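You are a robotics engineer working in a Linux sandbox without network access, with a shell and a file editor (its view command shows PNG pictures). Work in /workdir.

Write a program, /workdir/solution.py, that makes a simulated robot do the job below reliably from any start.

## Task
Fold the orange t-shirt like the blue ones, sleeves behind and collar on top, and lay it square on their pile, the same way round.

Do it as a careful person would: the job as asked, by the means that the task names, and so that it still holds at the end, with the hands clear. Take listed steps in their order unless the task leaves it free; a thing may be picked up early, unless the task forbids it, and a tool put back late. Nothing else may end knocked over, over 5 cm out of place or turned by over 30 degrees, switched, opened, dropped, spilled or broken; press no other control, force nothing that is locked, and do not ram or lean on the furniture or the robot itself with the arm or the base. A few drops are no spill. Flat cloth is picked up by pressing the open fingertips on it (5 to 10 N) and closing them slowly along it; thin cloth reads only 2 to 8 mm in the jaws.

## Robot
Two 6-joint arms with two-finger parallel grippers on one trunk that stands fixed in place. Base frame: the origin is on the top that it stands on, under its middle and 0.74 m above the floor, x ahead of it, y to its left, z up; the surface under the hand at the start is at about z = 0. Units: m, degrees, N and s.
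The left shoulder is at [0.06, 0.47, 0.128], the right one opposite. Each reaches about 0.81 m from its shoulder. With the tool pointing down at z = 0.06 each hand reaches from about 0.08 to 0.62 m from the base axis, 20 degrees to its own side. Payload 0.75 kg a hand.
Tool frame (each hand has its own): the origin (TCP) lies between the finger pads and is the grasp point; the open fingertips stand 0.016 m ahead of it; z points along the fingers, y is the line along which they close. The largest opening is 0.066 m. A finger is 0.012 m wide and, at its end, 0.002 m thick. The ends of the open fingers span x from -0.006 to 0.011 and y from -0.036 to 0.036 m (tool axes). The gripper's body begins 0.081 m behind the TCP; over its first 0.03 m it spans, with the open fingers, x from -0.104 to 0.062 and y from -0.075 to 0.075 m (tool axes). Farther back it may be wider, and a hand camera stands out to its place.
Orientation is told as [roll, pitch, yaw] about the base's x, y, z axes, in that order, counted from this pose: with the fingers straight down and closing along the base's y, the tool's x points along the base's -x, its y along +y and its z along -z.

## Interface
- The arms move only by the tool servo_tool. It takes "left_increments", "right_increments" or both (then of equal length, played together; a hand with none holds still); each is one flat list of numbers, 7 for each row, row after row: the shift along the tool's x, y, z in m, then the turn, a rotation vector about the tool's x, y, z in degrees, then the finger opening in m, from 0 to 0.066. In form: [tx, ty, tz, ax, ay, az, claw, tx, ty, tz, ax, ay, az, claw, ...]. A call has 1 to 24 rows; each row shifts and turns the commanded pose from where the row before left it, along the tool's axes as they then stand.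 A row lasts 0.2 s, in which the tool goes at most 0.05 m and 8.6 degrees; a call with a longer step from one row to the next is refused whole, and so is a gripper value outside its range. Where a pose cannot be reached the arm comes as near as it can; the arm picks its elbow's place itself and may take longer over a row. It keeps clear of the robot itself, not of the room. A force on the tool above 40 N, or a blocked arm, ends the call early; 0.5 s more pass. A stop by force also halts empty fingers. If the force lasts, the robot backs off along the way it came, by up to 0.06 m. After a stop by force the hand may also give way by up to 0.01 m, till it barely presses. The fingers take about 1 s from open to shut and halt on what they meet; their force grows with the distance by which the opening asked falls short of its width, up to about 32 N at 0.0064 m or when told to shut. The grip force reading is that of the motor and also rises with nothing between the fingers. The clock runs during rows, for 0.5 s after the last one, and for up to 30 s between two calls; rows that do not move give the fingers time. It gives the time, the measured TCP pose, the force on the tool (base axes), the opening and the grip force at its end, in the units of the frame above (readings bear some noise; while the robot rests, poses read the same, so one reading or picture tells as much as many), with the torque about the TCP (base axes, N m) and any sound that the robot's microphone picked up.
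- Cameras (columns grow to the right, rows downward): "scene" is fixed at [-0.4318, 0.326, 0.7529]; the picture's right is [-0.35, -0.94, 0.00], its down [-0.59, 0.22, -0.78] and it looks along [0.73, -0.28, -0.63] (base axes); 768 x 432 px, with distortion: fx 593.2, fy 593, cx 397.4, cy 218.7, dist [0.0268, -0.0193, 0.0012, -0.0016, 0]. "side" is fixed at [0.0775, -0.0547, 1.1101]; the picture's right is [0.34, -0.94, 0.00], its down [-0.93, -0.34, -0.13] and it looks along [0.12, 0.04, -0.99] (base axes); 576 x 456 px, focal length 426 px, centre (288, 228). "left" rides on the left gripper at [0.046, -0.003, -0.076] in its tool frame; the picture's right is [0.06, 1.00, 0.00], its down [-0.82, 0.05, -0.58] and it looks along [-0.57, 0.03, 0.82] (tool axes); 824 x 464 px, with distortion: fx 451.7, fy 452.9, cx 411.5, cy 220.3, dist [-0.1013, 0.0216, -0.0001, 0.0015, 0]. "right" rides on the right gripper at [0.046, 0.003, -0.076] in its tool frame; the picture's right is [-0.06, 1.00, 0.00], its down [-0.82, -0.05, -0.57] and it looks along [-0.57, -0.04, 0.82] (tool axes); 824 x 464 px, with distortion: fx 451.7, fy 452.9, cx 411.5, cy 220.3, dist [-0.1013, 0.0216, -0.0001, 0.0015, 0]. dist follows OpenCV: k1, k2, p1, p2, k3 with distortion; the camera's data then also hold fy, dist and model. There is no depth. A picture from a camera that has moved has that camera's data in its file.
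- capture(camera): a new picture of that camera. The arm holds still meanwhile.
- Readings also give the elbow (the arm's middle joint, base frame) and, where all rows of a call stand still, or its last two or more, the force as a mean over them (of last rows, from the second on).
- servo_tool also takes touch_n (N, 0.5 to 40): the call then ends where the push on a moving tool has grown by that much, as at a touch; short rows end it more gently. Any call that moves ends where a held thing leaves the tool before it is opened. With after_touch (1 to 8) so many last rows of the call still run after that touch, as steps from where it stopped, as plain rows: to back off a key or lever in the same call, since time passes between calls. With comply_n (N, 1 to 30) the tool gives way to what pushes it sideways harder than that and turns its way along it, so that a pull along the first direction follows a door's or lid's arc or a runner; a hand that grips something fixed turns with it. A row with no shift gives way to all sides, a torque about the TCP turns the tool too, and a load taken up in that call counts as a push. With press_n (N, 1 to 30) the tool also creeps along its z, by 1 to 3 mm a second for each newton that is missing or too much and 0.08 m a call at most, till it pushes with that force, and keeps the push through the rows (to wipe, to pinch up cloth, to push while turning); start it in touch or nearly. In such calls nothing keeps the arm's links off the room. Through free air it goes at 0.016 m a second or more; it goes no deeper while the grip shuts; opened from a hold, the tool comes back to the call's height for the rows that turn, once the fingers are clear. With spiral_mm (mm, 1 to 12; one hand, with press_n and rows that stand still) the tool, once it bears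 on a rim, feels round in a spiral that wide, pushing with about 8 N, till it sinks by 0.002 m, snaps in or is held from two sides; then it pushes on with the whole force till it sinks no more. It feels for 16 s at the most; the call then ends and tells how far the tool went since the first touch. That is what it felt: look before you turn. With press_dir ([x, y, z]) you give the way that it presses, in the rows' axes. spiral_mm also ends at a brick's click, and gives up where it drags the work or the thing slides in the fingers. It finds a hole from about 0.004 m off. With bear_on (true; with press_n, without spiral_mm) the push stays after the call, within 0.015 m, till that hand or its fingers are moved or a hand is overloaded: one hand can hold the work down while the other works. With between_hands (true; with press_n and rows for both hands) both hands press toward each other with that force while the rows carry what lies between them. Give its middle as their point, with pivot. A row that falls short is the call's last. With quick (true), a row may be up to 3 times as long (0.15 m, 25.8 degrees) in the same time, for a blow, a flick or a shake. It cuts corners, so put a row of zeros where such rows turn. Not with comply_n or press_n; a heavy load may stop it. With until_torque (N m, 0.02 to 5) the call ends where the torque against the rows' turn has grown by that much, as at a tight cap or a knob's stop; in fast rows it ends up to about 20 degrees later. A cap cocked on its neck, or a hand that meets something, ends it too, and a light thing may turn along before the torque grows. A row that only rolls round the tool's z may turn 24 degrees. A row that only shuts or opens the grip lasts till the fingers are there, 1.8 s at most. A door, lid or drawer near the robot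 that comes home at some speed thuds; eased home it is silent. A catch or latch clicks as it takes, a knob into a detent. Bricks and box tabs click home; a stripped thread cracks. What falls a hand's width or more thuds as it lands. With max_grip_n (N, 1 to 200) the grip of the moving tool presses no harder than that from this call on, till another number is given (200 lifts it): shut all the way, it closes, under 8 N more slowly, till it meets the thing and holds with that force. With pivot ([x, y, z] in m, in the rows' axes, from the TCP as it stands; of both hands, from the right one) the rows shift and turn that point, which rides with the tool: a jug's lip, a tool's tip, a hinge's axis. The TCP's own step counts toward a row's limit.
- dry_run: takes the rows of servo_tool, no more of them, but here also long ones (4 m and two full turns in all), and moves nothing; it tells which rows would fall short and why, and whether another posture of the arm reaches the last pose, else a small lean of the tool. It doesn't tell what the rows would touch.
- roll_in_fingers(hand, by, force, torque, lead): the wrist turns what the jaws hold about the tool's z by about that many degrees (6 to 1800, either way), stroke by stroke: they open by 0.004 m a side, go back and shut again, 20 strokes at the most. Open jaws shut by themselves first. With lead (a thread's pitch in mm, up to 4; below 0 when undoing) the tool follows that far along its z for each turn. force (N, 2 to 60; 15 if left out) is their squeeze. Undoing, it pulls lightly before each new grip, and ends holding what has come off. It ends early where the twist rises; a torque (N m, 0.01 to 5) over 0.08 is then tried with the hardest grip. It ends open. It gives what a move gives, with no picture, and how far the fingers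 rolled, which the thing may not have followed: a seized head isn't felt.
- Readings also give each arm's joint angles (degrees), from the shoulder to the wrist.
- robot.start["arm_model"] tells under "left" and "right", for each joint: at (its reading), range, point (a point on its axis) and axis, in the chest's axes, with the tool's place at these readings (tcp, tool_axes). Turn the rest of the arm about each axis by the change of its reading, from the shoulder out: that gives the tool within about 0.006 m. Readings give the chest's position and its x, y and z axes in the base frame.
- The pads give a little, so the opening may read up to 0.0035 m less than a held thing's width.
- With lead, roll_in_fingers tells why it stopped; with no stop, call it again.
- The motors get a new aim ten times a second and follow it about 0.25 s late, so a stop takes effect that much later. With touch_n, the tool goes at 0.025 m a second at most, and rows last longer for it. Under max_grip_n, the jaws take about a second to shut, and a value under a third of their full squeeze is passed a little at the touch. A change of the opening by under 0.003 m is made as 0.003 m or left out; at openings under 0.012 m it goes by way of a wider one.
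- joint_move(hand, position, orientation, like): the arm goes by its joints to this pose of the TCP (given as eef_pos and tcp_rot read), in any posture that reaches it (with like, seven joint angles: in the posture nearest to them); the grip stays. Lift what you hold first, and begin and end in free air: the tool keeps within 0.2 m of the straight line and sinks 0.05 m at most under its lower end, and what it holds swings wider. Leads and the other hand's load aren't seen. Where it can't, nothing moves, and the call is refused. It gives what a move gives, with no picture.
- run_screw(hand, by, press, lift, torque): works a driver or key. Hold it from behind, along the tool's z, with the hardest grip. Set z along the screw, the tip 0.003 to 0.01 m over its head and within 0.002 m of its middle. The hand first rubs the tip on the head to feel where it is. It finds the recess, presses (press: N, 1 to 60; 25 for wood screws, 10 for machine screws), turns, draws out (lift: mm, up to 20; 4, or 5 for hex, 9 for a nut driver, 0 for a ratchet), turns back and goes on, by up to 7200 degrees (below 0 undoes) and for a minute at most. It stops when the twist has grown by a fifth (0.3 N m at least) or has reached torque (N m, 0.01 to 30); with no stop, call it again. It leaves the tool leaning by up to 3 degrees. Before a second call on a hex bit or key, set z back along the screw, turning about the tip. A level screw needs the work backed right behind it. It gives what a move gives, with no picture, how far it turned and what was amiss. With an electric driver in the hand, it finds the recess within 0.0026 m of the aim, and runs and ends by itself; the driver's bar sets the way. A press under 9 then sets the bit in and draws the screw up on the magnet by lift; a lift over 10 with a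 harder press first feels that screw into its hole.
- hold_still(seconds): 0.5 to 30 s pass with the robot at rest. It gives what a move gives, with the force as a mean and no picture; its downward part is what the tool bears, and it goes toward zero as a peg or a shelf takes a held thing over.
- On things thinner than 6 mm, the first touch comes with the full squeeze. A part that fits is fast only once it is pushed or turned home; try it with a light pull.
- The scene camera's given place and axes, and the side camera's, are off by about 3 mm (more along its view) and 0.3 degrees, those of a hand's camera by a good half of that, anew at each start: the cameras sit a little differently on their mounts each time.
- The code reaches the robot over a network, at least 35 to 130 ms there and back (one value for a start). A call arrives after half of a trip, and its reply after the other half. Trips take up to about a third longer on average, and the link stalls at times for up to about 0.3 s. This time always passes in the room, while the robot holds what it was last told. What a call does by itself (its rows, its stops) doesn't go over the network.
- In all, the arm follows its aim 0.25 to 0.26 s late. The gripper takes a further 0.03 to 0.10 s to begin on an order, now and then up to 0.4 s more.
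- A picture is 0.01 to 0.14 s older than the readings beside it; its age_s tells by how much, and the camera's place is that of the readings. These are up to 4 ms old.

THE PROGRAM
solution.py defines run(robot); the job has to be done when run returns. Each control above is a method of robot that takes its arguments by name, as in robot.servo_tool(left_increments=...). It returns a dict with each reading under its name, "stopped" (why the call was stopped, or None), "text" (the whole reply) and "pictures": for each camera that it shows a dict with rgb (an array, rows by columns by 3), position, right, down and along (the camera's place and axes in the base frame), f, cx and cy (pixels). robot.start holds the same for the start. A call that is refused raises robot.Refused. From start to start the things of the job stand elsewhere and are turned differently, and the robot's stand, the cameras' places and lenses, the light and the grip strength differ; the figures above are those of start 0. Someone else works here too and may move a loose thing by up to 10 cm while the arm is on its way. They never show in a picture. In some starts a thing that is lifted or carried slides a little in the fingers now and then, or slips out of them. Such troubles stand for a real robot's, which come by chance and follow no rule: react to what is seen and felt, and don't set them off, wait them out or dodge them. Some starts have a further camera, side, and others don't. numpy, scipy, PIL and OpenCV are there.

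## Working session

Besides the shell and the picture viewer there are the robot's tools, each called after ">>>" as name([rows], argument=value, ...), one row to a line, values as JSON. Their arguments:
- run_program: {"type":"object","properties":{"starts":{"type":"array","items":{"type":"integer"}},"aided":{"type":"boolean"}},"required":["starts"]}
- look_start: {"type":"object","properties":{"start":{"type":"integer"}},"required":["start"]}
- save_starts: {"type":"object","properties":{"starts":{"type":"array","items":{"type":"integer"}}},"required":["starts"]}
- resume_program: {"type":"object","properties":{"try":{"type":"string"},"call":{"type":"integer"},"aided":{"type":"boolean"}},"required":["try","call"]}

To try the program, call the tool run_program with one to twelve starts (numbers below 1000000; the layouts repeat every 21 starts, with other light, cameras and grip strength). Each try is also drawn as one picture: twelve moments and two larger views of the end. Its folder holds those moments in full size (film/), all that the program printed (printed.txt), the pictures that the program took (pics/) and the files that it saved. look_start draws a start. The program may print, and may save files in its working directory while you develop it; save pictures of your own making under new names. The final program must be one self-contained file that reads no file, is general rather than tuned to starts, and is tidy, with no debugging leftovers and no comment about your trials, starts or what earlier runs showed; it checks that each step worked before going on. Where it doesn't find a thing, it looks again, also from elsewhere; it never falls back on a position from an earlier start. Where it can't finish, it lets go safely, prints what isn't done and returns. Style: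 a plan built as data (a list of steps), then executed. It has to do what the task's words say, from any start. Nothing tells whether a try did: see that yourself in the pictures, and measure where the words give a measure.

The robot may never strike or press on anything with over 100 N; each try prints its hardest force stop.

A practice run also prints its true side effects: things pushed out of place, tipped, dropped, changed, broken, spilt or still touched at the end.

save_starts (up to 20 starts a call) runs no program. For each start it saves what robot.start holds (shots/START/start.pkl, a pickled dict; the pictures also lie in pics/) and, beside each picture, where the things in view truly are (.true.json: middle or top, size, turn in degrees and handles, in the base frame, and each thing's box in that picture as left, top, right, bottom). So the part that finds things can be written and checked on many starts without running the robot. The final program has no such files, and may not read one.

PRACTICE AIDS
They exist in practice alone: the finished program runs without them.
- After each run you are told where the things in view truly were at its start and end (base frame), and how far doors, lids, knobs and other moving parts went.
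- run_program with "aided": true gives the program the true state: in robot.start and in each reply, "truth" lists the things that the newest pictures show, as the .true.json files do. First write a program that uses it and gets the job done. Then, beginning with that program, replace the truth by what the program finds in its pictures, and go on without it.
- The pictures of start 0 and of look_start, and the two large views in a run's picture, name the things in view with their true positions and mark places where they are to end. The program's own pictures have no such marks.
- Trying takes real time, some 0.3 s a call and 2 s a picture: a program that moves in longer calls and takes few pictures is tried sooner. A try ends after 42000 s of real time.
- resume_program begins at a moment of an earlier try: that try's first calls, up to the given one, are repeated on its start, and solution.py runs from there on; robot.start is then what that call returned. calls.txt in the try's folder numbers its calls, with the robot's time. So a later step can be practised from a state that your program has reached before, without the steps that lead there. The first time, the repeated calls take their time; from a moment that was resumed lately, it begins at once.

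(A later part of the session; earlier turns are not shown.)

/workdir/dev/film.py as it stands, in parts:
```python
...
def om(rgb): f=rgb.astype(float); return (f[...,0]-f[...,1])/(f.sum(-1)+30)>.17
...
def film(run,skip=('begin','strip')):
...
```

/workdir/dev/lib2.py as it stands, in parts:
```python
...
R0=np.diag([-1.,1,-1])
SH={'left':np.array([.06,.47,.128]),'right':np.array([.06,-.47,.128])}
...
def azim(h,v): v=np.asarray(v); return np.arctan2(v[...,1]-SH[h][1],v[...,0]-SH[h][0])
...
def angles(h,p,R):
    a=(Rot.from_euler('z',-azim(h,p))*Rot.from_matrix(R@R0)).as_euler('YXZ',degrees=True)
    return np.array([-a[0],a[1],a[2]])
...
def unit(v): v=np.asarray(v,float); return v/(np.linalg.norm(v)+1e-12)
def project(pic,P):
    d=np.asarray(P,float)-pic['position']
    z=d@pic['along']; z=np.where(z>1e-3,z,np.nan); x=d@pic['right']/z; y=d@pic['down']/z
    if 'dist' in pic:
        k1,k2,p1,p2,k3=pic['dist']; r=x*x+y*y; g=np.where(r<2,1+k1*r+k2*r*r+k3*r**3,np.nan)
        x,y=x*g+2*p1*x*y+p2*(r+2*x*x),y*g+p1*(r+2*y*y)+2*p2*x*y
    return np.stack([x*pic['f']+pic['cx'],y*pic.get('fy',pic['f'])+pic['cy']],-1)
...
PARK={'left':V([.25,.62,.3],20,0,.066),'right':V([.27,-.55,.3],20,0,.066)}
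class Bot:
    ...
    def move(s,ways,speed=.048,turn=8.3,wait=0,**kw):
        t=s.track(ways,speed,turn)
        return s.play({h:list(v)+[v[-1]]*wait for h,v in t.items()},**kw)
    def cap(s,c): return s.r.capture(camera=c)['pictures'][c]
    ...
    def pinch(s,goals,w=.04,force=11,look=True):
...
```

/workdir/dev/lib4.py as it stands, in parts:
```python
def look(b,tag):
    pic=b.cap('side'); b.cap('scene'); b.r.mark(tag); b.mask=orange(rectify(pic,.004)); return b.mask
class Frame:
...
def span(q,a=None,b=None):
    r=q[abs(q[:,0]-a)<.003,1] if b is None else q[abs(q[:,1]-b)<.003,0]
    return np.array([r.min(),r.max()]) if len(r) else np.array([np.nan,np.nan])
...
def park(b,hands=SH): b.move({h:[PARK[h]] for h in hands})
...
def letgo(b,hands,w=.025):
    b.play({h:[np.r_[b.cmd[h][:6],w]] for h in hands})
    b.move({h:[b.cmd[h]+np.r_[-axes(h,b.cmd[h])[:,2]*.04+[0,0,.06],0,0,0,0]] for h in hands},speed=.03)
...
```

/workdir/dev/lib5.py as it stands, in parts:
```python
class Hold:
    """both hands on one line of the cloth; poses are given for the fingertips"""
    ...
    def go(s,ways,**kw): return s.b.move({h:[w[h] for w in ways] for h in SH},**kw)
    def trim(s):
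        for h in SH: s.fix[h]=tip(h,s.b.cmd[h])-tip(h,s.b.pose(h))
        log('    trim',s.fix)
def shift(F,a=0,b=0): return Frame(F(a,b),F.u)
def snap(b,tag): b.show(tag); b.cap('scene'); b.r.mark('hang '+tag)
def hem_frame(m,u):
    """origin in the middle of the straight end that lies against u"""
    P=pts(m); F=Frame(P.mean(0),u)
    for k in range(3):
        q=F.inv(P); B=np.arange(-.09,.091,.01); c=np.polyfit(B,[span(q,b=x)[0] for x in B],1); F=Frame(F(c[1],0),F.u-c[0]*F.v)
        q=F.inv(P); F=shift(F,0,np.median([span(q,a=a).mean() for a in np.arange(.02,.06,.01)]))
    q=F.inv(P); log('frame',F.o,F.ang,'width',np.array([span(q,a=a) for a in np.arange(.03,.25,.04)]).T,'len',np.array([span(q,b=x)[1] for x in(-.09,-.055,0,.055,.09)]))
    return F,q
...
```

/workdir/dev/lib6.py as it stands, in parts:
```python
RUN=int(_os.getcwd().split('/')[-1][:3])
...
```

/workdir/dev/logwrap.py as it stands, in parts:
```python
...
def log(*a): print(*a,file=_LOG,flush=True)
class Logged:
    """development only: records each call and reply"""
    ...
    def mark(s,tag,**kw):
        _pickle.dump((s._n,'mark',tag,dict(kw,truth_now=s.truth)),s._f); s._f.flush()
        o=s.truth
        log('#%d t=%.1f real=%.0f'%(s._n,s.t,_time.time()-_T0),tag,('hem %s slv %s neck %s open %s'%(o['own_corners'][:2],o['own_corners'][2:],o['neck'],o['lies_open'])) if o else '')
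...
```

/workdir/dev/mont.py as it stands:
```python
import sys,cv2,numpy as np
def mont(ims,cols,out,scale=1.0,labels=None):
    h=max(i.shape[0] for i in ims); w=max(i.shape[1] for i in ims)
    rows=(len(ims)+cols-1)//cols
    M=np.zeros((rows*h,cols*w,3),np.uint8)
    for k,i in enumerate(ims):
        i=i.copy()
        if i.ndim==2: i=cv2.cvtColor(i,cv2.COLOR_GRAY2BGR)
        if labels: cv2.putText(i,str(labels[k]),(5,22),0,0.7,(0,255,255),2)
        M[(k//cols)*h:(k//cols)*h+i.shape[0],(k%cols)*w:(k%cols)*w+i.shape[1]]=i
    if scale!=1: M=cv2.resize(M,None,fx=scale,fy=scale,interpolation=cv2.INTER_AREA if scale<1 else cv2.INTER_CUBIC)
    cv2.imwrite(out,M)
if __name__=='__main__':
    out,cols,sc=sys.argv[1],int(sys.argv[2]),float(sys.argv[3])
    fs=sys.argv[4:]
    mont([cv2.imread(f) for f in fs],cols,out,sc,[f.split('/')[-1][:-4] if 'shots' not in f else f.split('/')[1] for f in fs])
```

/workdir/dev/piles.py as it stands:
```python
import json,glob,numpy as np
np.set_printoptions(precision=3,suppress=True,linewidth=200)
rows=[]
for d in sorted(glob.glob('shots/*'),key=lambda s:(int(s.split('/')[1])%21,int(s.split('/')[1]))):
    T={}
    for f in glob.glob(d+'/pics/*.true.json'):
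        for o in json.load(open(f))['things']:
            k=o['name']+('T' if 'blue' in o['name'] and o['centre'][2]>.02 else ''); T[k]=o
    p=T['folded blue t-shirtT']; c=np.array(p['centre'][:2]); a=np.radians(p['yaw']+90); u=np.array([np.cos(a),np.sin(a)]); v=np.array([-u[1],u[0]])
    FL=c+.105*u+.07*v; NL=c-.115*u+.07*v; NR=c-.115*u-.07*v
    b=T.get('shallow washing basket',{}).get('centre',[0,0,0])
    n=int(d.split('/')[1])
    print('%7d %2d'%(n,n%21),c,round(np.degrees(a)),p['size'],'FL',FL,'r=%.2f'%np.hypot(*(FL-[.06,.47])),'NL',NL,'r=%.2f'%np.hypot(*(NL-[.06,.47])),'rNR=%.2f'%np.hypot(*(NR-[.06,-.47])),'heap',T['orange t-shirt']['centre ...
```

```bash
cd /workdir; cat runs/029_start7/log.txt | cut -c1-220; sed -n 95,110p runs/029_start7/calls.txt | cut -c1-120; cat dev/film.py dev/util.py; python3 dev/piles.py
```

```text
#2 t=138.3 real=1 begin hem [[0.185, 0.273, 0.007], [0.199, -0.011, 0.008]] slv [[0.499, -0.128, 0.009], [0.489, 0.362, 0.005]] neck [0.562, 0.116, 0.002] open 0.82
frame [0.191 0.129] -0.0806702210148518 width [[-0.143 -0.143 -0.153 -0.159 -0.161 -0.163]
 [ 0.143  0.143  0.145  0.147  0.147  0.201]] len [0.361 0.375 0.363 0.367 0.349]
    offset [ 0. -2.] agree 0.97
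    offset [1. 7.] agree 0.96
    aim {'left': array([-2.441, -2.979]), 'right': array([-2.407,  8.091])}
    aim {'left': array([-2.377, -1.851]), 'right': array([-0.238,  5.858])}
    aim {'left': array([0.496, 0.052]), 'right': array([-0.353,  0.257])}
    landed {'left': array([-1.442,  2.066]), 'right': array([-3.743, -6.454])} 1
    shut t=152.8 left [0.364 0.25  0.018] [  1.   0. -55.] err mm [ 5.6 -1.   9.7] F [-2.9, 2.1, 11.9] op 0.004 6.8
    shut t=152.8 right [0.369 0.005 0.02 ] [ 1. -1. 34.] err mm [8.4 1.  9.1] F [5.1, 8.0, 11.1] op 0.0034 32.6
    lifted t=153.5 left [0.357 0.256 0.03 ] [ -1.   1. -55.] err mm [-1.9  5.  -7.7] F [-1.0, 0.1, -5.9] op 0.0034 4.8
    lifted t=153.5 right [ 0.364 -0.002  0.026] [-2. -1. 34.] err mm [  3.3  -6.6 -13.8] F [-3.4, -7.5, -3.2] op 0.0034 33.2
#20 t=169.2 real=148 half hem [[0.264, 0.293, 0.002], [0.468, 0.079, 0.002]] slv [[0.521, 0.011, 0.004], [0.193, 0.25, 0.001]] neck [0.392, 0.237, 0.002] open 0.54
frame [0.241 0.071] 45.86355036377799 width [[-0.161 -0.197 -0.223 -0.237 -0.162 -0.05 ]
 [ 0.159  0.177  0.193  0.187  0.131  0.064]] len [0.212 0.227 0.222 0.224 0.213]
L 0.2252573724556668
    offset [ 1. -1.] agree 0.99
    offset [5. 3.] agree 0.95
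    aim {'left': array([-1.211, -2.397]), 'right': array([1.772, 5.   ])}
    aim {'left': array([-1.159, -0.653]), 'right': array([1.84 , 1.965])}
    aim {'left': array([-0.852, -0.459]), 'right': array([1.042, 1.025])}
    landed {'left': array([-3.54 ,  3.159]), 'right': array([-1.025, -7.211])} 0
    shut t=183.4 left [0.302 0.262 0.019] [  1. -11.  87.] err mm [ 6.6 -1.4 10.7] F [-1.9, 1.4, 17.4] op 0.0074 13.4
    shut t=183.4 right [0.189 0.162 0.029] [ 20. -12. -30.] err mm [-0.5  4.  10.8] F [-3.2, -8.4, 10.3] op 0.0028 4.8
    lifted t=184.2 left [0.293 0.268 0.034] [ -2. -12.  87.] err mm [-2.   5.4 -5.8] F [0.1, 1.3, -6.8] op 0.0068 12.2
    lifted t=184.2 right [0.189 0.153 0.036] [ 17. -13. -30.] err mm [ -0.1  -4.9 -12.9] F [-3.6, -19.1, -1.0] op 0.0025 4.6
    trim {'left': array([0.004, 0.002, 0.007]), 'right': array([-0.   , -0.006,  0.014])}
    z0 t=190.1 left [ 0.306 -0.163  0.24 ] [ 48. -11. 100.] err mm [-11.   -4.3  -5.8] F [0.0, -4.1, 3.9] op 0.0065 10.9
    z0 t=190.1 right [ 0.173 -0.272  0.259] [ 20. -11. -26.] err mm [0.  1.8 0.5] F [0.8, 6.9, 4.7] op 0.0025 4.1
#33 t=190.1 real=283 hang z0 hem [[0.316, -0.176, 0.18], [0.238, -0.114, 0.059]] slv [[0.187, -0.065, 0.043], [0.249, -0.182, 0.098]] neck [0.352, -0.166, 0.154] open 0.2
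    z1 t=191.9 left [ 0.295 -0.133  0.161] [ 29. -11.  96.] err mm [-7.8 -1.4 -7.7] F [-11.6, 19.9, -5.8] op 0.0065 10.5
    z1 t=191.9 right [ 0.155 -0.234  0.18 ] [ 17. -15. -37.] err mm [ 3.6 -0.5  1.3] F [2.3, 1.1, 3.8] op 0.0025 4.4
#35 t=191.9 real=300 hang z1 hem [[0.304, -0.145, 0.097], [0.24, -0.116, 0.061]] slv [[0.186, -0.065, 0.043], [0.248, -0.191, 0.051]] neck [0.35, -0.159, 0.078] open 0.22
    z2 t=194.2 left [ 0.24  -0.021  0.07 ] [44. -6. 95.] err mm [ -2.6  -0.2 -11.6] F [3.5, -11.1, -2.9] op 0.0065 10.9
    z2 t=194.2 right [ 0.1   -0.128  0.09 ] [  5. -25. -51.] err mm [ 6.9 -4.4 -3.3] F [3.0, -7.0, -0.2] op 0.0025 4.3
#37 t=194.2 real=325 hang z2 hem [[0.275, -0.058, 0.052], [0.232, -0.096, 0.049]] slv [[0.184, -0.064, 0.039], [0.256, -0.15, 0.051]] neck [0.316, -0.081, 0.043] open 0.23
#42 t=200.6 real=353 done hem [[0.277, -0.062, 0.053], [0.232, -0.097, 0.05]] slv [[0.184, -0.065, 0.039], [0.256, -0.151, 0.051]] neck [0.317, -0.085, 0.043] open 0.24
#44 t=204.1 real=356 close done hem [[0.277, -0.062, 0.053], [0.232, -0.097, 0.05]] slv [[0.184, -0.065, 0.039], [0.256, -0.151, 0.051]] neck [0.317, -0.085, 0.043] open 0.24
    pat t=211.8 right [ 0.181 -0.243  0.069] [  0.  -1. -34.] err mm [3.1 0.4 2.9] F [1.0, 0.8, 4.0] op 0.0 24.0
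#51 t=215.1 real=375 done pat hem [[0.277, -0.062, 0.053], [0.232, -0.097, 0.05]] slv [[0.184, -0.065, 0.039], [0.256, -0.151, 0.051]] neck [0.317, -0.085, 0.043] open 0.25
#53 t=218.6 real=378 close pat hem [[0.277, -0.062, 0.053], [0.232, -0.097, 0.05]] slv [[0.184, -0.065, 0.039], [0.256, -0.151, 0.051]] neck [0.317, -0.085, 0.043] open 0.25
95 157.7 s servo_tool
96 161.1 s servo_tool
97 163.1 s servo_tool
98 164.7 s servo_tool
99 169.2 s servo_tool
100 169.3 s capture
101 169.3 s capture
102 174.1 s servo_tool
103 174.2 s capture
104 174.2 s capture
105 175.5 s servo_tool
106 176.3 s servo_tool
107 177.7 s servo_tool
108 177.8 s capture
109 177.9 s capture
110 183.4 s servo_tool
"""film.py out.png cols run... : close views of each mark"""
import sys; sys.path.insert(0,'/workdir/dev')
from util import *
def om(rgb): f=rgb.astype(float); return (f[...,0]-f[...,1])/(f.sum(-1)+30)>.17
S=360
def near(rgb,w):
    ys,xs=np.nonzero(om(rgb))
    if not len(xs): return cv2.resize(rgb[...,::-1],(S,S))
    cx,cy=int(np.median(xs)),int(np.median(ys)); y0=min(max(cy-w,0),rgb.shape[0]-2*w); x0=min(max(cx-w,0),rgb.shape[1]-2*w)
    return cv2.resize(rgb[y0:y0+2*w,x0:x0+2*w,::-1],(S,S),interpolation=cv2.INTER_CUBIC)
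def film(run,skip=('begin','strip')):
    last={}; out=[]
    for n,name,kw,d in load(run):
        if name!='mark': last.update(d.get('pictures') or {}); continue
        if kw in skip: continue
        if kw.startswith('close'): out.append((kw,near(last['right']['rgb'],232))); continue
        if kw.startswith('hang'): out.append((kw,near(last['scene']['rgb'],140))); continue
        t=d.get('truth_now'); c=t['centre']; h=.17 if kw.startswith(('done','package')) else .29; res=2*h/S
        im=cv2.resize(ortho(last['side'],c[2],res,(c[0]-h,c[0]+h),(c[1]-h,c[1]+h)),(S,S))
        for p,col in zip(t['own_corners']+[t['neck']],[(255,0,0),(255,0,0),(0,200,0),(0,200,0),(255,0,255)]): cv2.circle(im,(int((c[1]+h-p[1])/res),int((c[0]+h-p[0])/res)),3,col,-1)
        out.append((kw,im))
        if kw.startswith(('done','package','strip')): out.append((kw,near(last['scene']['rgb'],95 if kw[0]!='s' else 140)))
    return out
if __name__=='__main__':
    r=sum([film(x) for x in sys.argv[3:]],[]); mont([x[1] for x in r],int(sys.argv[2]),sys.argv[1],1,[x[0] for x in r])
import pickle,cv2,numpy as np,json,sys
sys.path.insert(0,'/workdir/dev')
from mont import mont
np.set_printoptions(precision=3,suppress=True,linewidth=200)
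def load(run):
    out=[]
    with open(run+'/log.pkl','rb') as f:
        while True:
            try: n,name,kw,d=pickle.load(f)
            except EOFError: break
            if isinstance(d,dict):
                for c,p in (d.get('pictures') or {}).items():
                    p['rgb']=cv2.imdecode(p['rgb'],1)
            out.append((n,name,kw,d))
    return out
def project(pic,P):
    d=np.asarray(P,float)-pic['position']
    z=d@pic['along']; z=np.where(z>1e-3,z,np.nan); x=d@pic['right']/z; y=d@pic['down']/z
    if 'dist' in pic:
        k1,k2,p1,p2,k3=pic['dist']; r=x*x+y*y; g=1+k1*r+k2*r*r+k3*r**3
        g=np.where(r<2,g,np.nan)
        x,y=x*g+2*p1*x*y+p2*(r+2*x*x),y*g+p1*(r+2*y*y)+2*p2*x*y
    return np.stack([x*pic['f']+pic['cx'],y*pic.get('fy',pic['f'])+pic['cy']],-1)
def ortho(pic,z=0,res=.002,x=(-.2,.7),y=(-.65,.85)):
    X,Y=np.meshgrid(np.arange(x[1],x[0],-res),np.arange(y[1],y[0],-res),indexing='ij')
    uv=np.nan_to_num(project(pic,np.stack([X,Y,X*0+z],-1)),nan=-9).astype(np.float32)
    im=cv2.remap(pic['rgb'],uv[...,0],uv[...,1],cv2.INTER_LINEAR)[...,::-1].copy()
    return im
def grid(im,res=.002,x=(-.2,.7),y=(-.65,.85)):
    for a in np.arange(-.2,.9,.1):
        for b in np.arange(-.7,.9,.1):
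            cv2.drawMarker(im,(int(round((y[1]-b)/res)),int(round((x[1]-a)/res))),(0,255,255) if abs(a)>1e-6 or abs(b)>1e-6 else (0,0,255),0,5,1)
    return im
      0  0 [ 0.259 -0.218] -17 [0.189, 0.229, 0.021] FL [ 0.38  -0.182] r=0.73 NL [ 0.169 -0.117] r=0.60 rNR=0.23 heap [0.158, 0.187] basket [0.48, 0.65]
     21  0 [ 0.259 -0.218] -17 [0.189, 0.229, 0.021] FL [ 0.38  -0.182] r=0.73 NL [ 0.169 -0.117] r=0.60 rNR=0.23 heap [0.158, 0.187] basket [0.48, 0.65]
     42  0 [ 0.259 -0.218] -17 [0.189, 0.229, 0.021] FL [ 0.38  -0.182] r=0.73 NL [ 0.169 -0.117] r=0.60 rNR=0.23 heap [0.158, 0.187] basket [0.48, 0.65]
  50001  0 [ 0.259 -0.218] -17 [0.189, 0.229, 0.021] FL [ 0.38  -0.182] r=0.73 NL [ 0.169 -0.117] r=0.60 rNR=0.23 heap [0.158, 0.187] basket [0, 0]
 333333  0 [ 0.259 -0.218] -17 [0.189, 0.229, 0.021] FL [ 0.38  -0.182] r=0.73 NL [ 0.169 -0.117] r=0.60 rNR=0.23 heap [0.158, 0.187] basket [0.48, 0.65]
 999999  0 [ 0.259 -0.218] -17 [0.189, 0.229, 0.021] FL [ 0.38  -0.182] r=0.73 NL [ 0.169 -0.117] r=0.60 rNR=0.23 heap [0.158, 0.187] basket [0.48, 0.65]
      1  1 [ 0.073 -0.228] 15 [0.189, 0.229, 0.021] FL [ 0.156 -0.133] r=0.61 NL [-0.056 -0.19 ] r=0.67 rNR=0.17 heap [0.12, 0.149] basket [0.43, 0.6]
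     22  1 [ 0.073 -0.228] 15 [0.189, 0.229, 0.021] FL [ 0.156 -0.133] r=0.61 NL [-0.056 -0.19 ] r=0.67 rNR=0.17 heap [0.12, 0.149] basket [0.43, 0.6]
      2  2 [ 0.207 -0.188] -6 [0.189, 0.229, 0.021] FL [ 0.319 -0.129] r=0.65 NL [ 0.1   -0.106] r=0.58 rNR=0.23 heap [0.147, 0.06] basket [0.43, 0.6]
     23  2 [ 0.207 -0.188] -6 [0.189, 0.229, 0.021] FL [ 0.319 -0.129] r=0.65 NL [ 0.1   -0.106] r=0.58 rNR=0.23 heap [0.147, 0.06] basket [0.43, 0.6]
 250007  2 [ 0.207 -0.188] -6 [0.189, 0.229, 0.021] FL [ 0.319 -0.129] r=0.65 NL [ 0.1   -0.106] r=0.58 rNR=0.23 heap [0.147, 0.06] basket [0.43, 0.6]
 812345  2 [ 0.207 -0.188] -6 [0.189, 0.229, 0.021] FL [ 0.319 -0.129] r=0.65 NL [ 0.1   -0.106] r=0.58 rNR=0.23 heap [0.147, 0.06] basket [0.43, 0.6]
      3  3 [ 0.233 -0.251] -14 [0.189, 0.229, 0.021] FL [ 0.352 -0.208] r=0.74 NL [ 0.138 -0.155] r=0.63 rNR=0.18 heap [0.219, 0.025] basket [0.48, 0.55]
 654321  3 [ 0.233 -0.251] -14 [0.189, 0.229, 0.021] FL [ 0.352 -0.208] r=0.74 NL [ 0.138 -0.155] r=0.63 rNR=0.18 heap [0.219, 0.025] basket [0, 0]
      4  4 [ 0.099 -0.216] -17 [0.189, 0.229, 0.021] FL [ 0.22 -0.18] r=0.67 NL [ 0.009 -0.115] r=0.59 rNR=0.24 heap [0.069, 0.162] basket [0, 0]
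 900001  4 [ 0.099 -0.216] -17 [0.189, 0.229, 0.021] FL [ 0.22 -0.18] r=0.67 NL [ 0.009 -0.115] r=0.59 rNR=0.24 heap [0.069, 0.162] basket [0.43, 0.65]
      5  5 [ 0.24  -0.265] 0 [0.189, 0.229, 0.021] FL [ 0.345 -0.195] r=0.72 NL [ 0.125 -0.195] r=0.67 rNR=0.15 heap [0.237, 0.173] basket [0.48, 0.65]
    257  5 [ 0.24  -0.265] 0 [0.189, 0.229, 0.021] FL [ 0.345 -0.195] r=0.72 NL [ 0.125 -0.195] r=0.67 rNR=0.15 heap [0.237, 0.173] basket [0.48, 0.65]
   2504  5 [ 0.24  -0.265] 0 [0.189, 0.229, 0.021] FL [ 0.345 -0.195] r=0.72 NL [ 0.125 -0.195] r=0.67 rNR=0.15 heap [0.237, 0.173] basket [0.48, 0.65]
 700019  5 [ 0.24  -0.265] 0 [0.189, 0.229, 0.021] FL [ 0.345 -0.195] r=0.72 NL [ 0.125 -0.195] r=0.67 rNR=0.15 heap [0.237, 0.173] basket [0.48, 0.65]
      6  6 [ 0.156 -0.177] -7 [0.189, 0.229, 0.021] FL [ 0.269 -0.12 ] r=0.63 NL [ 0.05  -0.094] r=0.56 rNR=0.24 heap [0.232, 0.161] basket [0.48, 0.6]
      7  7 [ 0.24  -0.138] 26 [0.189, 0.229, 0.021] FL [ 0.304 -0.029] r=0.56 NL [ 0.106 -0.125] r=0.60 rNR=0.24 heap [0.158, 0.177] basket [0.48, 0.65]
   7777  7 [ 0.24  -0.138] 26 [0.189, 0.229, 0.021] FL [ 0.304 -0.029] r=0.56 NL [ 0.106 -0.125] r=0.60 rNR=0.24 heap [0.158, 0.177] basket [0, 0]
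 500500  7 [ 0.24  -0.138] 26 [0.189, 0.229, 0.021] FL [ 0.304 -0.029] r=0.56 NL [ 0.106 -0.125] r=0.60 rNR=0.24 heap [0.158, 0.177] basket [0, 0]
 950950  7 [ 0.24  -0.138] 26 [0.189, 0.229, 0.021] FL [ 0.304 -0.029] r=0.56 NL [ 0.106 -0.125] r=0.60 rNR=0.24 heap [0.158, 0.177] basket [0.48, 0.65]
      8  8 [ 0.199 -0.216] 28 [0.189, 0.229, 0.021] FL [ 0.259 -0.105] r=0.61 NL [ 0.065 -0.208] r=0.68 rNR=0.16 heap [0.148, 0.184] basket [0, 0]
      9  9 [ 0.192 -0.201] -18 [0.189, 0.229, 0.021] FL [ 0.313 -0.167] r=0.69 NL [ 0.104 -0.099] r=0.57 rNR=0.24 heap [0.23, 0.156] basket [0.48, 0.65]
  99990  9 [ 0.192 -0.201] -18 [0.189, 0.229, 0.021] FL [ 0.313 -0.167] r=0.69 NL [ 0.104 -0.099] r=0.57 rNR=0.24 heap [0.23, 0.156] basket [0, 0]
     10 10 [ 0.252 -0.206] 1 [0.189, 0.229, 0.021] FL [ 0.356 -0.134] r=0.67 NL [ 0.136 -0.138] r=0.61 rNR=0.21 heap [0.168, 0.085] basket [0.48, 0.6]
    388 10 [ 0.252 -0.206] 1 [0.189, 0.229, 0.021] FL [ 0.356 -0.134] r=0.67 NL [ 0.136 -0.138] r=0.61 rNR=0.21 heap [0.168, 0.085] basket [0.48, 0.6]
     11 11 [ 0.254 -0.226] -25 [0.189, 0.229, 0.021] FL [ 0.379 -0.207] r=0.75 NL [ 0.179 -0.114] r=0.60 rNR=0.24 heap [0.162, 0.073] basket [0, 0]
     12 12 [ 0.071 -0.226] -21 [0.189, 0.229, 0.021] FL [ 0.194 -0.198] r=0.68 NL [-0.011 -0.119] r=0.59 rNR=0.25 heap [0.187, 0.094] basket [0.43, 0.6]
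     13 13 [ 0.179 -0.214] -27 [0.189, 0.229, 0.021] FL [ 0.304 -0.199] r=0.71 NL [ 0.108 -0.099] r=0.57 rNR=0.25 heap [0.134, 0.122] basket [0.43, 0.65]
     14 14 [ 0.151 -0.202] 27 [0.189, 0.229, 0.021] FL [ 0.213 -0.092] r=0.58 NL [ 0.017 -0.192] r=0.66 rNR=0.15 heap [0.112, 0.142] basket [0.43, 0.6]
 480011 14 [ 0.151 -0.202] 27 [0.189, 0.229, 0.021] FL [ 0.213 -0.092] r=0.58 NL [ 0.017 -0.192] r=0.66 rNR=0.15 heap [0.112, 0.142] basket [0, 0]
     15 15 [ 0.165 -0.236] 4 [0.189, 0.229, 0.021] FL [ 0.265 -0.159] r=0.66 NL [ 0.045 -0.174] r=0.64 rNR=0.16 heap [0.167, 0.049] basket [0.43, 0.6]
     16 16 [ 0.151 -0.214] 31 [0.189, 0.229, 0.021] FL [ 0.205 -0.1  ] r=0.59 NL [ 0.016 -0.213] r=0.68 rNR=0.14 heap [0.173, 0.164] basket [0.48, 0.65]
   1003 16 [ 0.151 -0.214] 31 [0.189, 0.229, 0.021] FL [ 0.205 -0.1  ] r=0.59 NL [ 0.016 -0.213] r=0.68 rNR=0.14 heap [0.173, 0.164] basket [0.48, 0.65]
     17 17 [ 0.108 -0.205] 8 [0.189, 0.229, 0.021] FL [ 0.202 -0.121] r=0.61 NL [-0.016 -0.152] r=0.63 rNR=0.19 heap [0.182, 0.132] basket [0.43, 0.6]
    101 17 [ 0.108 -0.205] 8 [0.189, 0.229, 0.021] FL [ 0.202 -0.121] r=0.61 NL [-0.016 -0.152] r=0.63 rNR=0.19 heap [0.182, 0.132] basket [0.43, 0.6]
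     18 18 [ 0.22  -0.255] -15 [0.189, 0.229, 0.021] FL [ 0.34  -0.215] r=0.74 NL [ 0.127 -0.158] r=0.63 rNR=0.18 heap [0.245, 0.071] basket [0.48, 0.55]
  12345 18 [ 0.22  -0.255] -15 [0.189, 0.229, 0.021] FL [ 0.34  -0.215] r=0.74 NL [ 0.127 -0.158] r=0.63 rNR=0.18 heap [0.245, 0.071] basket [0, 0]
 123456 18 [ 0.22  -0.255] -15 [0.189, 0.229, 0.021] FL [ 0.34  -0.215] r=0.74 NL [ 0.127 -0.158] r=0.63 rNR=0.18 heap [0.245, 0.071] basket [0.48, 0.55]
     19 19 [ 0.266 -0.271] 17 [0.189, 0.229, 0.021] FL [ 0.346 -0.173] r=0.70 NL [ 0.136 -0.238] r=0.71 rNR=0.15 heap [0.213, 0.08] basket [0, 0]
     20 20 [ 0.222 -0.246] 9 [0.189, 0.229, 0.021] FL [ 0.315 -0.16 ] r=0.68 NL [ 0.097 -0.195] r=0.67 rNR=0.15 heap [0.228, 0.053] basket [0.48, 0.55]
```

```bash
cd /workdir; head -5 dev/lib6.py; cat > dev/e30.py <<'EOF'
def view_from(b,h,p,dist,t,spin=180):
    az=azim(h,p); R=Rot.from_euler('ZYZ',[np.degrees(az),-t,spin],degrees=True).as_matrix()@R0
    q=np.array(p)-R@([.046,0,-.076]+dist*unit([-.57,0,.82])); v=np.r_[q,angles(h,q,R),.066]; return v
def close(b,P,tag):
    h='right'; v=view_from(b,h,np.r_[P(0,0),.05],.3,5,0); b.move({h:[v]}); b.cap(h); b.r.mark('close '+tag); park(b,[h])
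def side(robot,b,m,path,W=.095,a0=.025,w=.048):
    F,q=hem_frame(m,45); L=np.mean([span(q,b=x)[1] for x in(-.055,.055)]); a1=L-.052; log('L',L)
    pinch(b,{'left':(F(a1,W),F.u,.04,-12),'right':(F(a0,W),F.u,w,22)})
    H=Hold(b,F,.018); P=Frame(robot.pile['centre'],robot.pile['yaw']+90); T=shift(P,(a0+a1)/2-L/2); top=.042; edge=W+.15-.018
    def at(far,near,z,roll=(0,0),a=0): return H.at(Frame(T(a,(far+near)/2),T.ang+np.degrees(np.arcsin((far-near)/(a1-a0)))),top+z,T.u,roll)
    H.go([H.at(shift(H.F,0,-.06),.2),at(.14,.14,edge+.09)],wait=1); H.trim()
    for k,ways in enumerate(path(at,edge)): H.go(ways,speed=.025); snap(b,'z%d'%k)
    letgo(b,SH,.025); park(b); look(b,'done'); close(b,P,'done'); return P
END=lambda at:[at(.06,.06,.065,(-35,-5)),at(.092,.092,.022,(-45,-10))]
PATHS={30:lambda at,e:[[at(.04,.04,e+.04),at(-.04,-.06,e,a=-.015),at(-.065,-.13,e-.05,a=-.015)],[at(-.06,-.11,e-.08,a=-.015),at(-.02,-.02,e-.11,a=-.01)],END(at)],
       31:lambda at,e:[[at(.04,.04,e+.05),at(-.05,-.05,e+.005),at(-.06,-.07,e-.05)],[at(-.06,-.07,e-.13),at(-.02,-.02,.06,(-15,0))],[at(.05,.05,.035,(-35,-5)),at(.092,.092,.022,(-45,-10))]],
       32:lambda at,e:[[at(.04,.04,e+.02),at(-.08,-.08,e-.03),at(-.17,-.17,e-.09)],[at(-.12,-.12,e-.065),at(-.04,-.04,e-.08)],END(at)]}
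def run(robot):
    robot=Logged(robot); robot.pile={'centre':[.232,-.139,.03],'yaw':-62.}; b=Bot(robot); b.cmd={h:PARK[h].copy() for h in SH}
    m=look(b,'begin')
    side(robot,b,m,PATHS.get(RUN,PATHS[30]))
EOF
cat dev/logwrap.py dev/lib2.py dev/lib4.py dev/lib5.py dev/lib6.py dev/e30.py > solution.py; python3 dev/fake.py runs/029_start7 20 997 2>&1 | tail -3; tail -8 /tmp/997_start0/log.txt | cut -c1-150
python3 - <<'EOF'
import re
s=open('/workdir/dev/film.py').read()
s=s.replace("        out.append((kw,im))\n","""        if kw.startswith('done'):
            pl=[o for o in d.get('pile',[])] or [(.232,-.139,28)]
            x,y,an=pl[0]; u=np.array([np.cos(np.radians(an)),np.sin(np.radians(an))]); v=np.array([-u[1],u[0]]); k=np.linspace(.16,-.16,S)
            P=np.array([x,y])+k[:,None,None]*u+k[None,:,None]*v; uv=project(last['side'],np.dstack([P,P[...,0]*0+.055])).astype(np.float32)
            rgb=cv2.remap(last['side']['rgb'],uv[...,0],uv[...,1],cv2.INTER_CUBIC); m=om(rgb); im=rgb[...,::-1].copy(); px=lambda t:int(round((.16-t)/.32*(S-1)))
            cv2.rectangle(im,(px(.0945),px(.1145)),(px(-.0945),px(-.1145)),(0,255,255),1)
            for p,col in zip(t['own_corners']+[t['neck']],[(255,0,0),(255,0,0),(0,200,0),(0,200,0),(255,0,255)]): q=np.array(p[:2])-[x,y]; cv2.circle(im,(px(q@v),px(q@u)),3,col,-1)
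            ex=lambda r:(k[r].max(),k[r].min()) if r.any() else (np.nan,np.nan)
            print(run,kw,'top',t.get('top_z'),'open',t['lies_open'],'\\n  b',np.array([ex(m[px(a)]) for a in(.08,.04,0,-.04,-.08)]).T.round(3).tolist(),'\\n  a',np.array([ex(m[:,px(a)]) for a in(.07,.035,0,-.035,-.07)]).T.round(3).tolist())
        out.append((kw,im))
""")
open('/workdir/dev/film.py','w').write(s)
EOF
python3 dev/film.py view/a.png 4 runs/029_start7 runs/017_start7
```

```text
RUN=int(_os.getcwd().split('/')[-1][:3])
def clamp(s,goals,t=42,w=.052,depth=.012,force=5):
    """goals: hand -> (edge point, inward direction); the lower fingertip slides under the edge"""
    near={}; aim={}; up={}
    def low(h,v): R=axes(h,v); return v[:3]+R@[.0025,up[h]*-(w/2+.001),.016]
#18 t=186.9 real=0 hang z2 hem [[0.264, 0.293, 0.002], [0.468, 0.079, 0.002]] slv [[0.521, 0.011, 0.004], [0.193, 0.25, 0.001]] neck [0.392, 0.237, 0.
  !! #19 servo_tool: 
  !! #20 servo_tool: 
  !! #21 servo_tool: 
#23 t=192.6 real=0 done hem [[0.264, 0.293, 0.002], [0.468, 0.079, 0.002]] slv [[0.521, 0.011, 0.004], [0.193, 0.25, 0.001]] neck [0.392, 0.237, 0.002
  !! #24 servo_tool: 
#25 t=195.5 real=0 close done hem [[0.264, 0.293, 0.002], [0.468, 0.079, 0.002]] slv [[0.521, 0.011, 0.004], [0.193, 0.25, 0.001]] neck [0.392, 0.237,
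  !! #26 servo_tool: 
runs/029_start7 done top 0.105 open 0.24 
  b [[0.107, 0.105, 0.099, 0.09, 0.074], [-0.056, -0.059, -0.058, -0.06, -0.067]] 
  a [[0.098, 0.094, 0.094, 0.104, nan], [-0.092, -0.119, -0.119, -0.124, nan]]
runs/029_start7 done pat top 0.104 open 0.25 
  b [[0.107, 0.105, 0.099, 0.09, 0.074], [-0.056, -0.06, -0.058, -0.06, -0.066]] 
  a [[0.098, 0.094, 0.094, 0.104, nan], [-0.092, -0.119, -0.12, -0.124, nan]]
runs/017_start7 done top 0.098 open 0.24 
  b [[0.086, 0.092, 0.088, 0.079, 0.067], [-0.068, -0.079, -0.078, -0.077, -0.082]] 
  a [[0.089, 0.088, 0.082, 0.085, 0.079], [-0.07, -0.113, -0.107, -0.131, -0.128]]
```

>>> resume_program(try="029_start7", call=101, aided=true)

```text
start 7: the program ran to its end; ended at 203 s after 26 calls; force stops 0; side effects: none; picture: runs/030_start7/film.png
truly, at the start (base frame, m): orange t-shirt middle [0.158, 0.177, 0.028], its own corners (two of the hem, then the upper outer ends) [[0.121, 0.141, 0.002], [0.133, 0.201, 0.002], [0.092, 0.215, 0.01], [0.183, 0.112, 0.001]], the middle of its top edge [0.214, 0.205, 0.015], 20% lying open; shallow washing basket middle [0.48, 0.65, 0.03], turned -90.0 degrees; folded blue t-shirt middle [0.24, -0.138, 0.031], turned -64.0 degrees; folded blue t-shirt middle [0.237, -0.138, 0.01], turned -66.0 degrees
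truly, at the end (base frame, m): orange t-shirt middle [0.193, -0.152, 0.057], its own corners (two of the hem, then the upper outer ends) [[0.267, -0.075, 0.046], [0.217, -0.157, 0.046], [0.167, -0.117, 0.043], [0.224, -0.163, 0.052]], the middle of its top edge [0.301, -0.091, 0.043], 27% lying open; shallow washing basket middle [0.48, 0.65, 0.03], turned -90.0 degrees
```

>>> resume_program(try="029_start7", call=101, aided=true)

```text
start 7: the program ran to its end; ended at 203 s after 27 calls; force stops 0; side effects: none; picture: runs/031_start7/film.png
truly, at the start (base frame, m): orange t-shirt middle [0.158, 0.177, 0.028], its own corners (two of the hem, then the upper outer ends) [[0.121, 0.141, 0.002], [0.133, 0.201, 0.002], [0.092, 0.215, 0.01], [0.183, 0.112, 0.001]], the middle of its top edge [0.214, 0.205, 0.015], 20% lying open; shallow washing basket middle [0.48, 0.65, 0.03], turned -90.0 degrees; folded blue t-shirt middle [0.24, -0.138, 0.031], turned -64.0 degrees; folded blue t-shirt middle [0.237, -0.138, 0.01], turned -66.0 degrees
truly, at the end (base frame, m): orange t-shirt middle [0.206, -0.152, 0.055], its own corners (two of the hem, then the upper outer ends) [[0.275, -0.074, 0.044], [0.246, -0.152, 0.046], [0.194, -0.112, 0.043], [0.239, -0.153, 0.052]], the middle of its top edge [0.309, -0.083, 0.043], 28% lying open; shallow washing basket middle [0.48, 0.65, 0.03], turned -90.0 degrees
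```

>>> resume_program(try="029_start7", call=101, aided=true)

```text
start 7: the program ran to its end; ended at 210 s after 28 calls; force stops 0; side effects: none; picture: runs/032_start7/film.png
truly, at the start (base frame, m): orange t-shirt middle [0.158, 0.177, 0.028], its own corners (two of the hem, then the upper outer ends) [[0.121, 0.141, 0.002], [0.133, 0.201, 0.002], [0.092, 0.215, 0.01], [0.183, 0.112, 0.001]], the middle of its top edge [0.214, 0.205, 0.015], 20% lying open; shallow washing basket middle [0.48, 0.65, 0.03], turned -90.0 degrees; folded blue t-shirt middle [0.24, -0.138, 0.031], turned -64.0 degrees; folded blue t-shirt middle [0.237, -0.138, 0.01], turned -66.0 degrees
truly, at the end (base frame, m): orange t-shirt middle [0.205, -0.156, 0.054], its own corners (two of the hem, then the upper outer ends) [[0.265, -0.066, 0.052], [0.264, -0.185, 0.046], [0.224, -0.13, 0.043], [0.253, -0.168, 0.052]], the middle of its top edge [0.309, -0.092, 0.043], 31% lying open; shallow washing basket middle [0.48, 0.65, 0.03], turned -90.0 degrees
```

```bash
cd /workdir; python3 dev/film.py view/a.png 6 runs/030_start7 runs/031_start7 runs/032_start7; grep -h -E "shut|!!|short" runs/03[012]_start7/log.txt | cut -c1-200
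```

```text
runs/030_start7 done top 0.102 open 0.27 
  b [[0.1, 0.106, 0.105, 0.098, 0.089], [-0.041, -0.074, -0.075, -0.074, -0.071]] 
  a [[0.094, 0.08, 0.075, 0.082, 0.053], [-0.119, -0.124, -0.126, -0.131, -0.146]]
runs/031_start7 done top 0.096 open 0.28 
  b [[0.105, 0.104, 0.099, 0.092, 0.081], [-0.06, -0.083, -0.082, -0.084, -0.084]] 
  a [[0.099, 0.088, 0.088, 0.097, 0.074], [-0.11, -0.124, -0.117, -0.136, -0.149]]
runs/032_start7 done top 0.085 open 0.31 
  b [[0.104, 0.103, 0.101, 0.098, 0.09], [-0.053, -0.103, -0.101, -0.097, -0.092]] 
  a [[0.093, 0.087, 0.082, 0.089, 0.07], [-0.123, -0.123, -0.133, -0.139, -0.148]]
    shut t=179.4 left [0.302 0.262 0.02 ] [  1. -11.  87.] err mm [ 6.5 -2.3 10.6] F [-1.8, 1.4, 15.3] op 0.0065 20.4
    shut t=179.4 right [0.193 0.16  0.029] [ 20. -13. -29.] err mm [2.  2.5 7. ] F [-0.5, -6.7, 7.6] op 0.0043 32.8
    shut t=179.7 left [0.301 0.26  0.02 ] [  1. -12.  87.] err mm [ 6.7 -1.8 10.6] F [-1.8, 0.6, 17.2] op 0.0068 17.9
    shut t=179.7 right [0.192 0.165 0.029] [ 20. -13. -29.] err mm [ 2.9  3.7 11.5] F [-2.2, -15.1, 9.8] op 0.0034 32.9
    shut t=180.5 left [0.3   0.26  0.019] [  1. -11.  87.] err mm [ 7.2 -1.9 10.6] F [-1.1, 1.4, 18.6] op 0.0059 33.2
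    shut t=180.5 right [0.182 0.163 0.029] [ 21. -13. -30.] err mm [ 2.8  6.3 16.4] F [-0.4, 0.0, 12.7] op 0.0037 33.3
```

View /workdir/view/a.png

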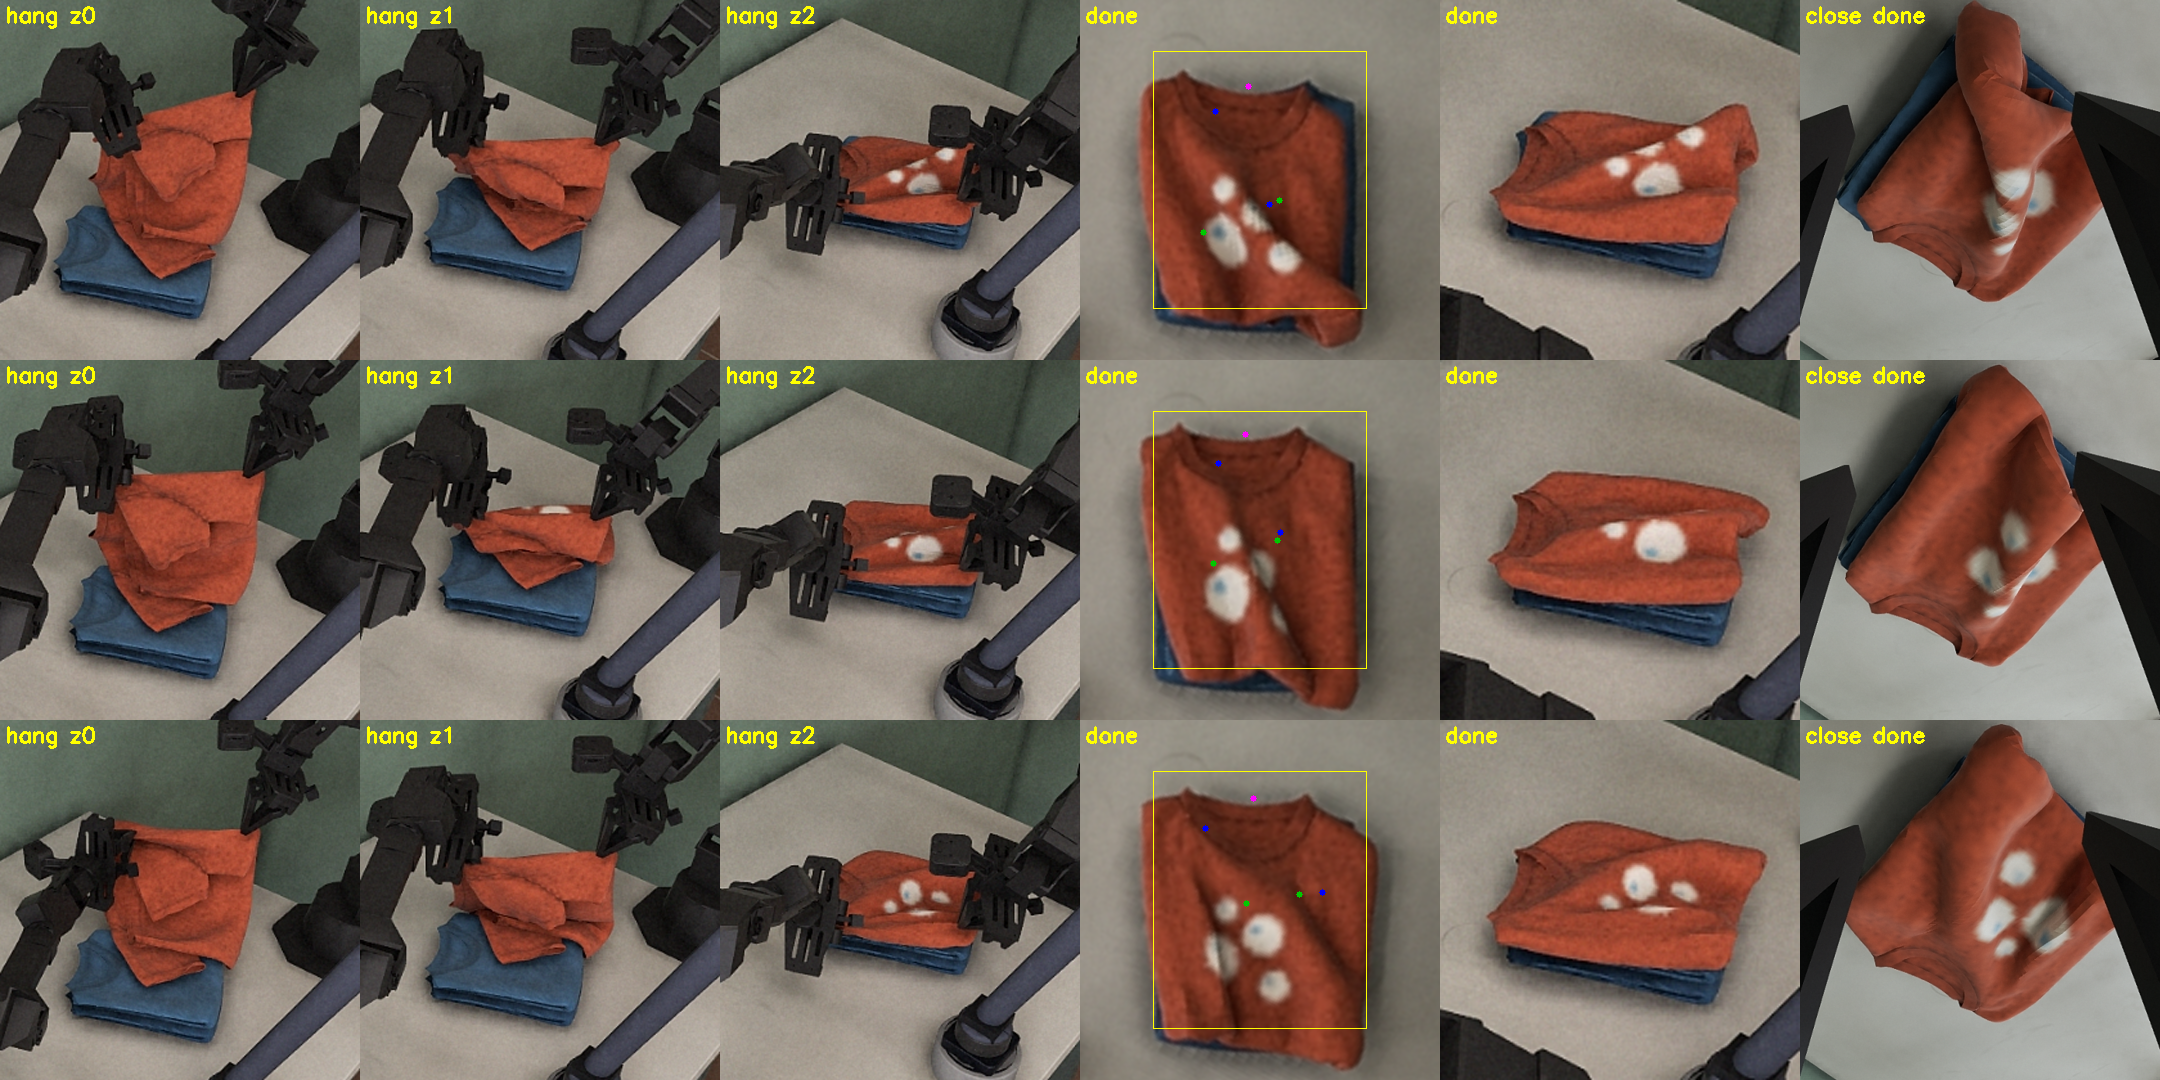

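```bash
cd /workdir; python3 - <<'EOF'
s=open('dev/e30.py').read()
s=s.replace("def at(far,near,z,roll=(0,0),a=0): return H.at(Frame(T(a,(far+near)/2),T.ang+np.degrees(np.arcsin((far-near)/(a1-a0)))),top+z,T.u,roll)",
"""def at(far,near,z,roll=(0,0),a=0,dz=0):
        G=Frame(T(a,(far+near)/2),T.ang+np.degrees(np.arcsin((far-near)/(a1-a0))))
        return {'left':H.at(G,top+z+dz/2,T.u,roll)['left'],'right':H.at(G,top+z-dz/2,T.u,roll)['right']}""")
s=s.replace("def run(robot)","""PATHS[33]=lambda at,e:[[at(.04,.04,e+.05,a=.03),at(-.05,-.05,e+.005,a=.03),at(-.06,-.07,e-.05,a=.03)],[at(-.06,-.07,e-.13,a=.025),at(-.02,-.02,.06,(-15,0),a=.015)],[at(.05,.05,.035,(-35,-5)),at(.092,.092,.022,(-45,-10))]]
PATHS[34]=lambda at,e:[[at(.04,.04,e+.05,dz=.03),at(-.05,-.05,e+.005,dz=.03),at(-.06,-.07,e-.05,dz=.03)],[at(-.06,-.07,e-.13,dz=.02),at(-.02,-.02,.06,(-15,0))],[at(.05,.05,.035,(-35,-5)),at(.092,.092,.022,(-45,-10))]]
PATHS[35]=lambda at,e:[[at(.04,.04,e+.02,a=.03),at(-.08,-.08,e-.03,a=.03),at(-.165,-.165,e-.09,a=.03)],[at(-.115,-.115,e-.07,a=.025),at(-.04,-.04,e-.1,a=.015)],END(at)]
def run(robot)""")
open('dev/e30.py','w').write(s)
EOF
cat dev/logwrap.py dev/lib2.py dev/lib4.py dev/lib5.py dev/lib6.py dev/e30.py > solution.py; python3 dev/fake.py runs/029_start7 20 997 2>&1 | tail -3
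```

```text
(no output)
```

>>> resume_program(try="029_start7", call=101, aided=true)

```text
start 7: the program ran to its end; ended at 207 s after 28 calls; force stops 0; side effects: none; picture: runs/033_start7/film.png
truly, at the start (base frame, m): orange t-shirt middle [0.158, 0.177, 0.028], its own corners (two of the hem, then the upper outer ends) [[0.121, 0.141, 0.002], [0.133, 0.201, 0.002], [0.092, 0.215, 0.01], [0.183, 0.112, 0.001]], the middle of its top edge [0.214, 0.205, 0.015], 20% lying open; shallow washing basket middle [0.48, 0.65, 0.03], turned -90.0 degrees; folded blue t-shirt middle [0.24, -0.138, 0.031], turned -64.0 degrees; folded blue t-shirt middle [0.237, -0.138, 0.01], turned -66.0 degrees
truly, at the end (base frame, m): orange t-shirt middle [0.223, -0.145, 0.056], its own corners (two of the hem, then the upper outer ends) [[0.271, -0.059, 0.058], [0.28, -0.139, 0.046], [0.226, -0.093, 0.043], [0.277, -0.133, 0.053]], the middle of its top edge [0.317, -0.075, 0.039], 29% lying open; shallow washing basket middle [0.48, 0.65, 0.03], turned -90.0 degrees
```

>>> resume_program(try="029_start7", call=101, aided=true)

```text
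start 7: the program ran to its end; ended at 204 s after 27 calls; force stops 0; side effects: none; picture: runs/034_start7/film.png
truly, at the start (base frame, m): orange t-shirt middle [0.158, 0.177, 0.028], its own corners (two of the hem, then the upper outer ends) [[0.121, 0.141, 0.002], [0.133, 0.201, 0.002], [0.092, 0.215, 0.01], [0.183, 0.112, 0.001]], the middle of its top edge [0.214, 0.205, 0.015], 20% lying open; shallow washing basket middle [0.48, 0.65, 0.03], turned -90.0 degrees; folded blue t-shirt middle [0.24, -0.138, 0.031], turned -64.0 degrees; folded blue t-shirt middle [0.237, -0.138, 0.01], turned -66.0 degrees
truly, at the end (base frame, m): orange t-shirt middle [0.219, -0.148, 0.056], its own corners (two of the hem, then the upper outer ends) [[0.277, -0.075, 0.046], [0.274, -0.14, 0.046], [0.23, -0.096, 0.043], [0.244, -0.125, 0.055]], the middle of its top edge [0.315, -0.075, 0.043], 29% lying open; shallow washing basket middle [0.48, 0.65, 0.03], turned -90.0 degrees
```

>>> resume_program(try="029_start7", call=101, aided=true)

```text
start 7: the program ran to its end; ended at 214 s after 28 calls; force stops 0; side effects: none; picture: runs/035_start7/film.png
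truly, at the start (base frame, m): orange t-shirt middle [0.158, 0.177, 0.028], its own corners (two of the hem, then the upper outer ends) [[0.121, 0.141, 0.002], [0.133, 0.201, 0.002], [0.092, 0.215, 0.01], [0.183, 0.112, 0.001]], the middle of its top edge [0.214, 0.205, 0.015], 20% lying open; shallow washing basket middle [0.48, 0.65, 0.03], turned -90.0 degrees; folded blue t-shirt middle [0.24, -0.138, 0.031], turned -64.0 degrees; folded blue t-shirt middle [0.237, -0.138, 0.01], turned -66.0 degrees
truly, at the end (base frame, m): orange t-shirt middle [0.219, -0.151, 0.054], its own corners (two of the hem, then the upper outer ends) [[0.271, -0.077, 0.052], [0.288, -0.144, 0.046], [0.251, -0.095, 0.043], [0.273, -0.165, 0.052]], the middle of its top edge [0.315, -0.079, 0.042], 30% lying open; shallow washing basket middle [0.48, 0.65, 0.03], turned -90.0 degrees
```

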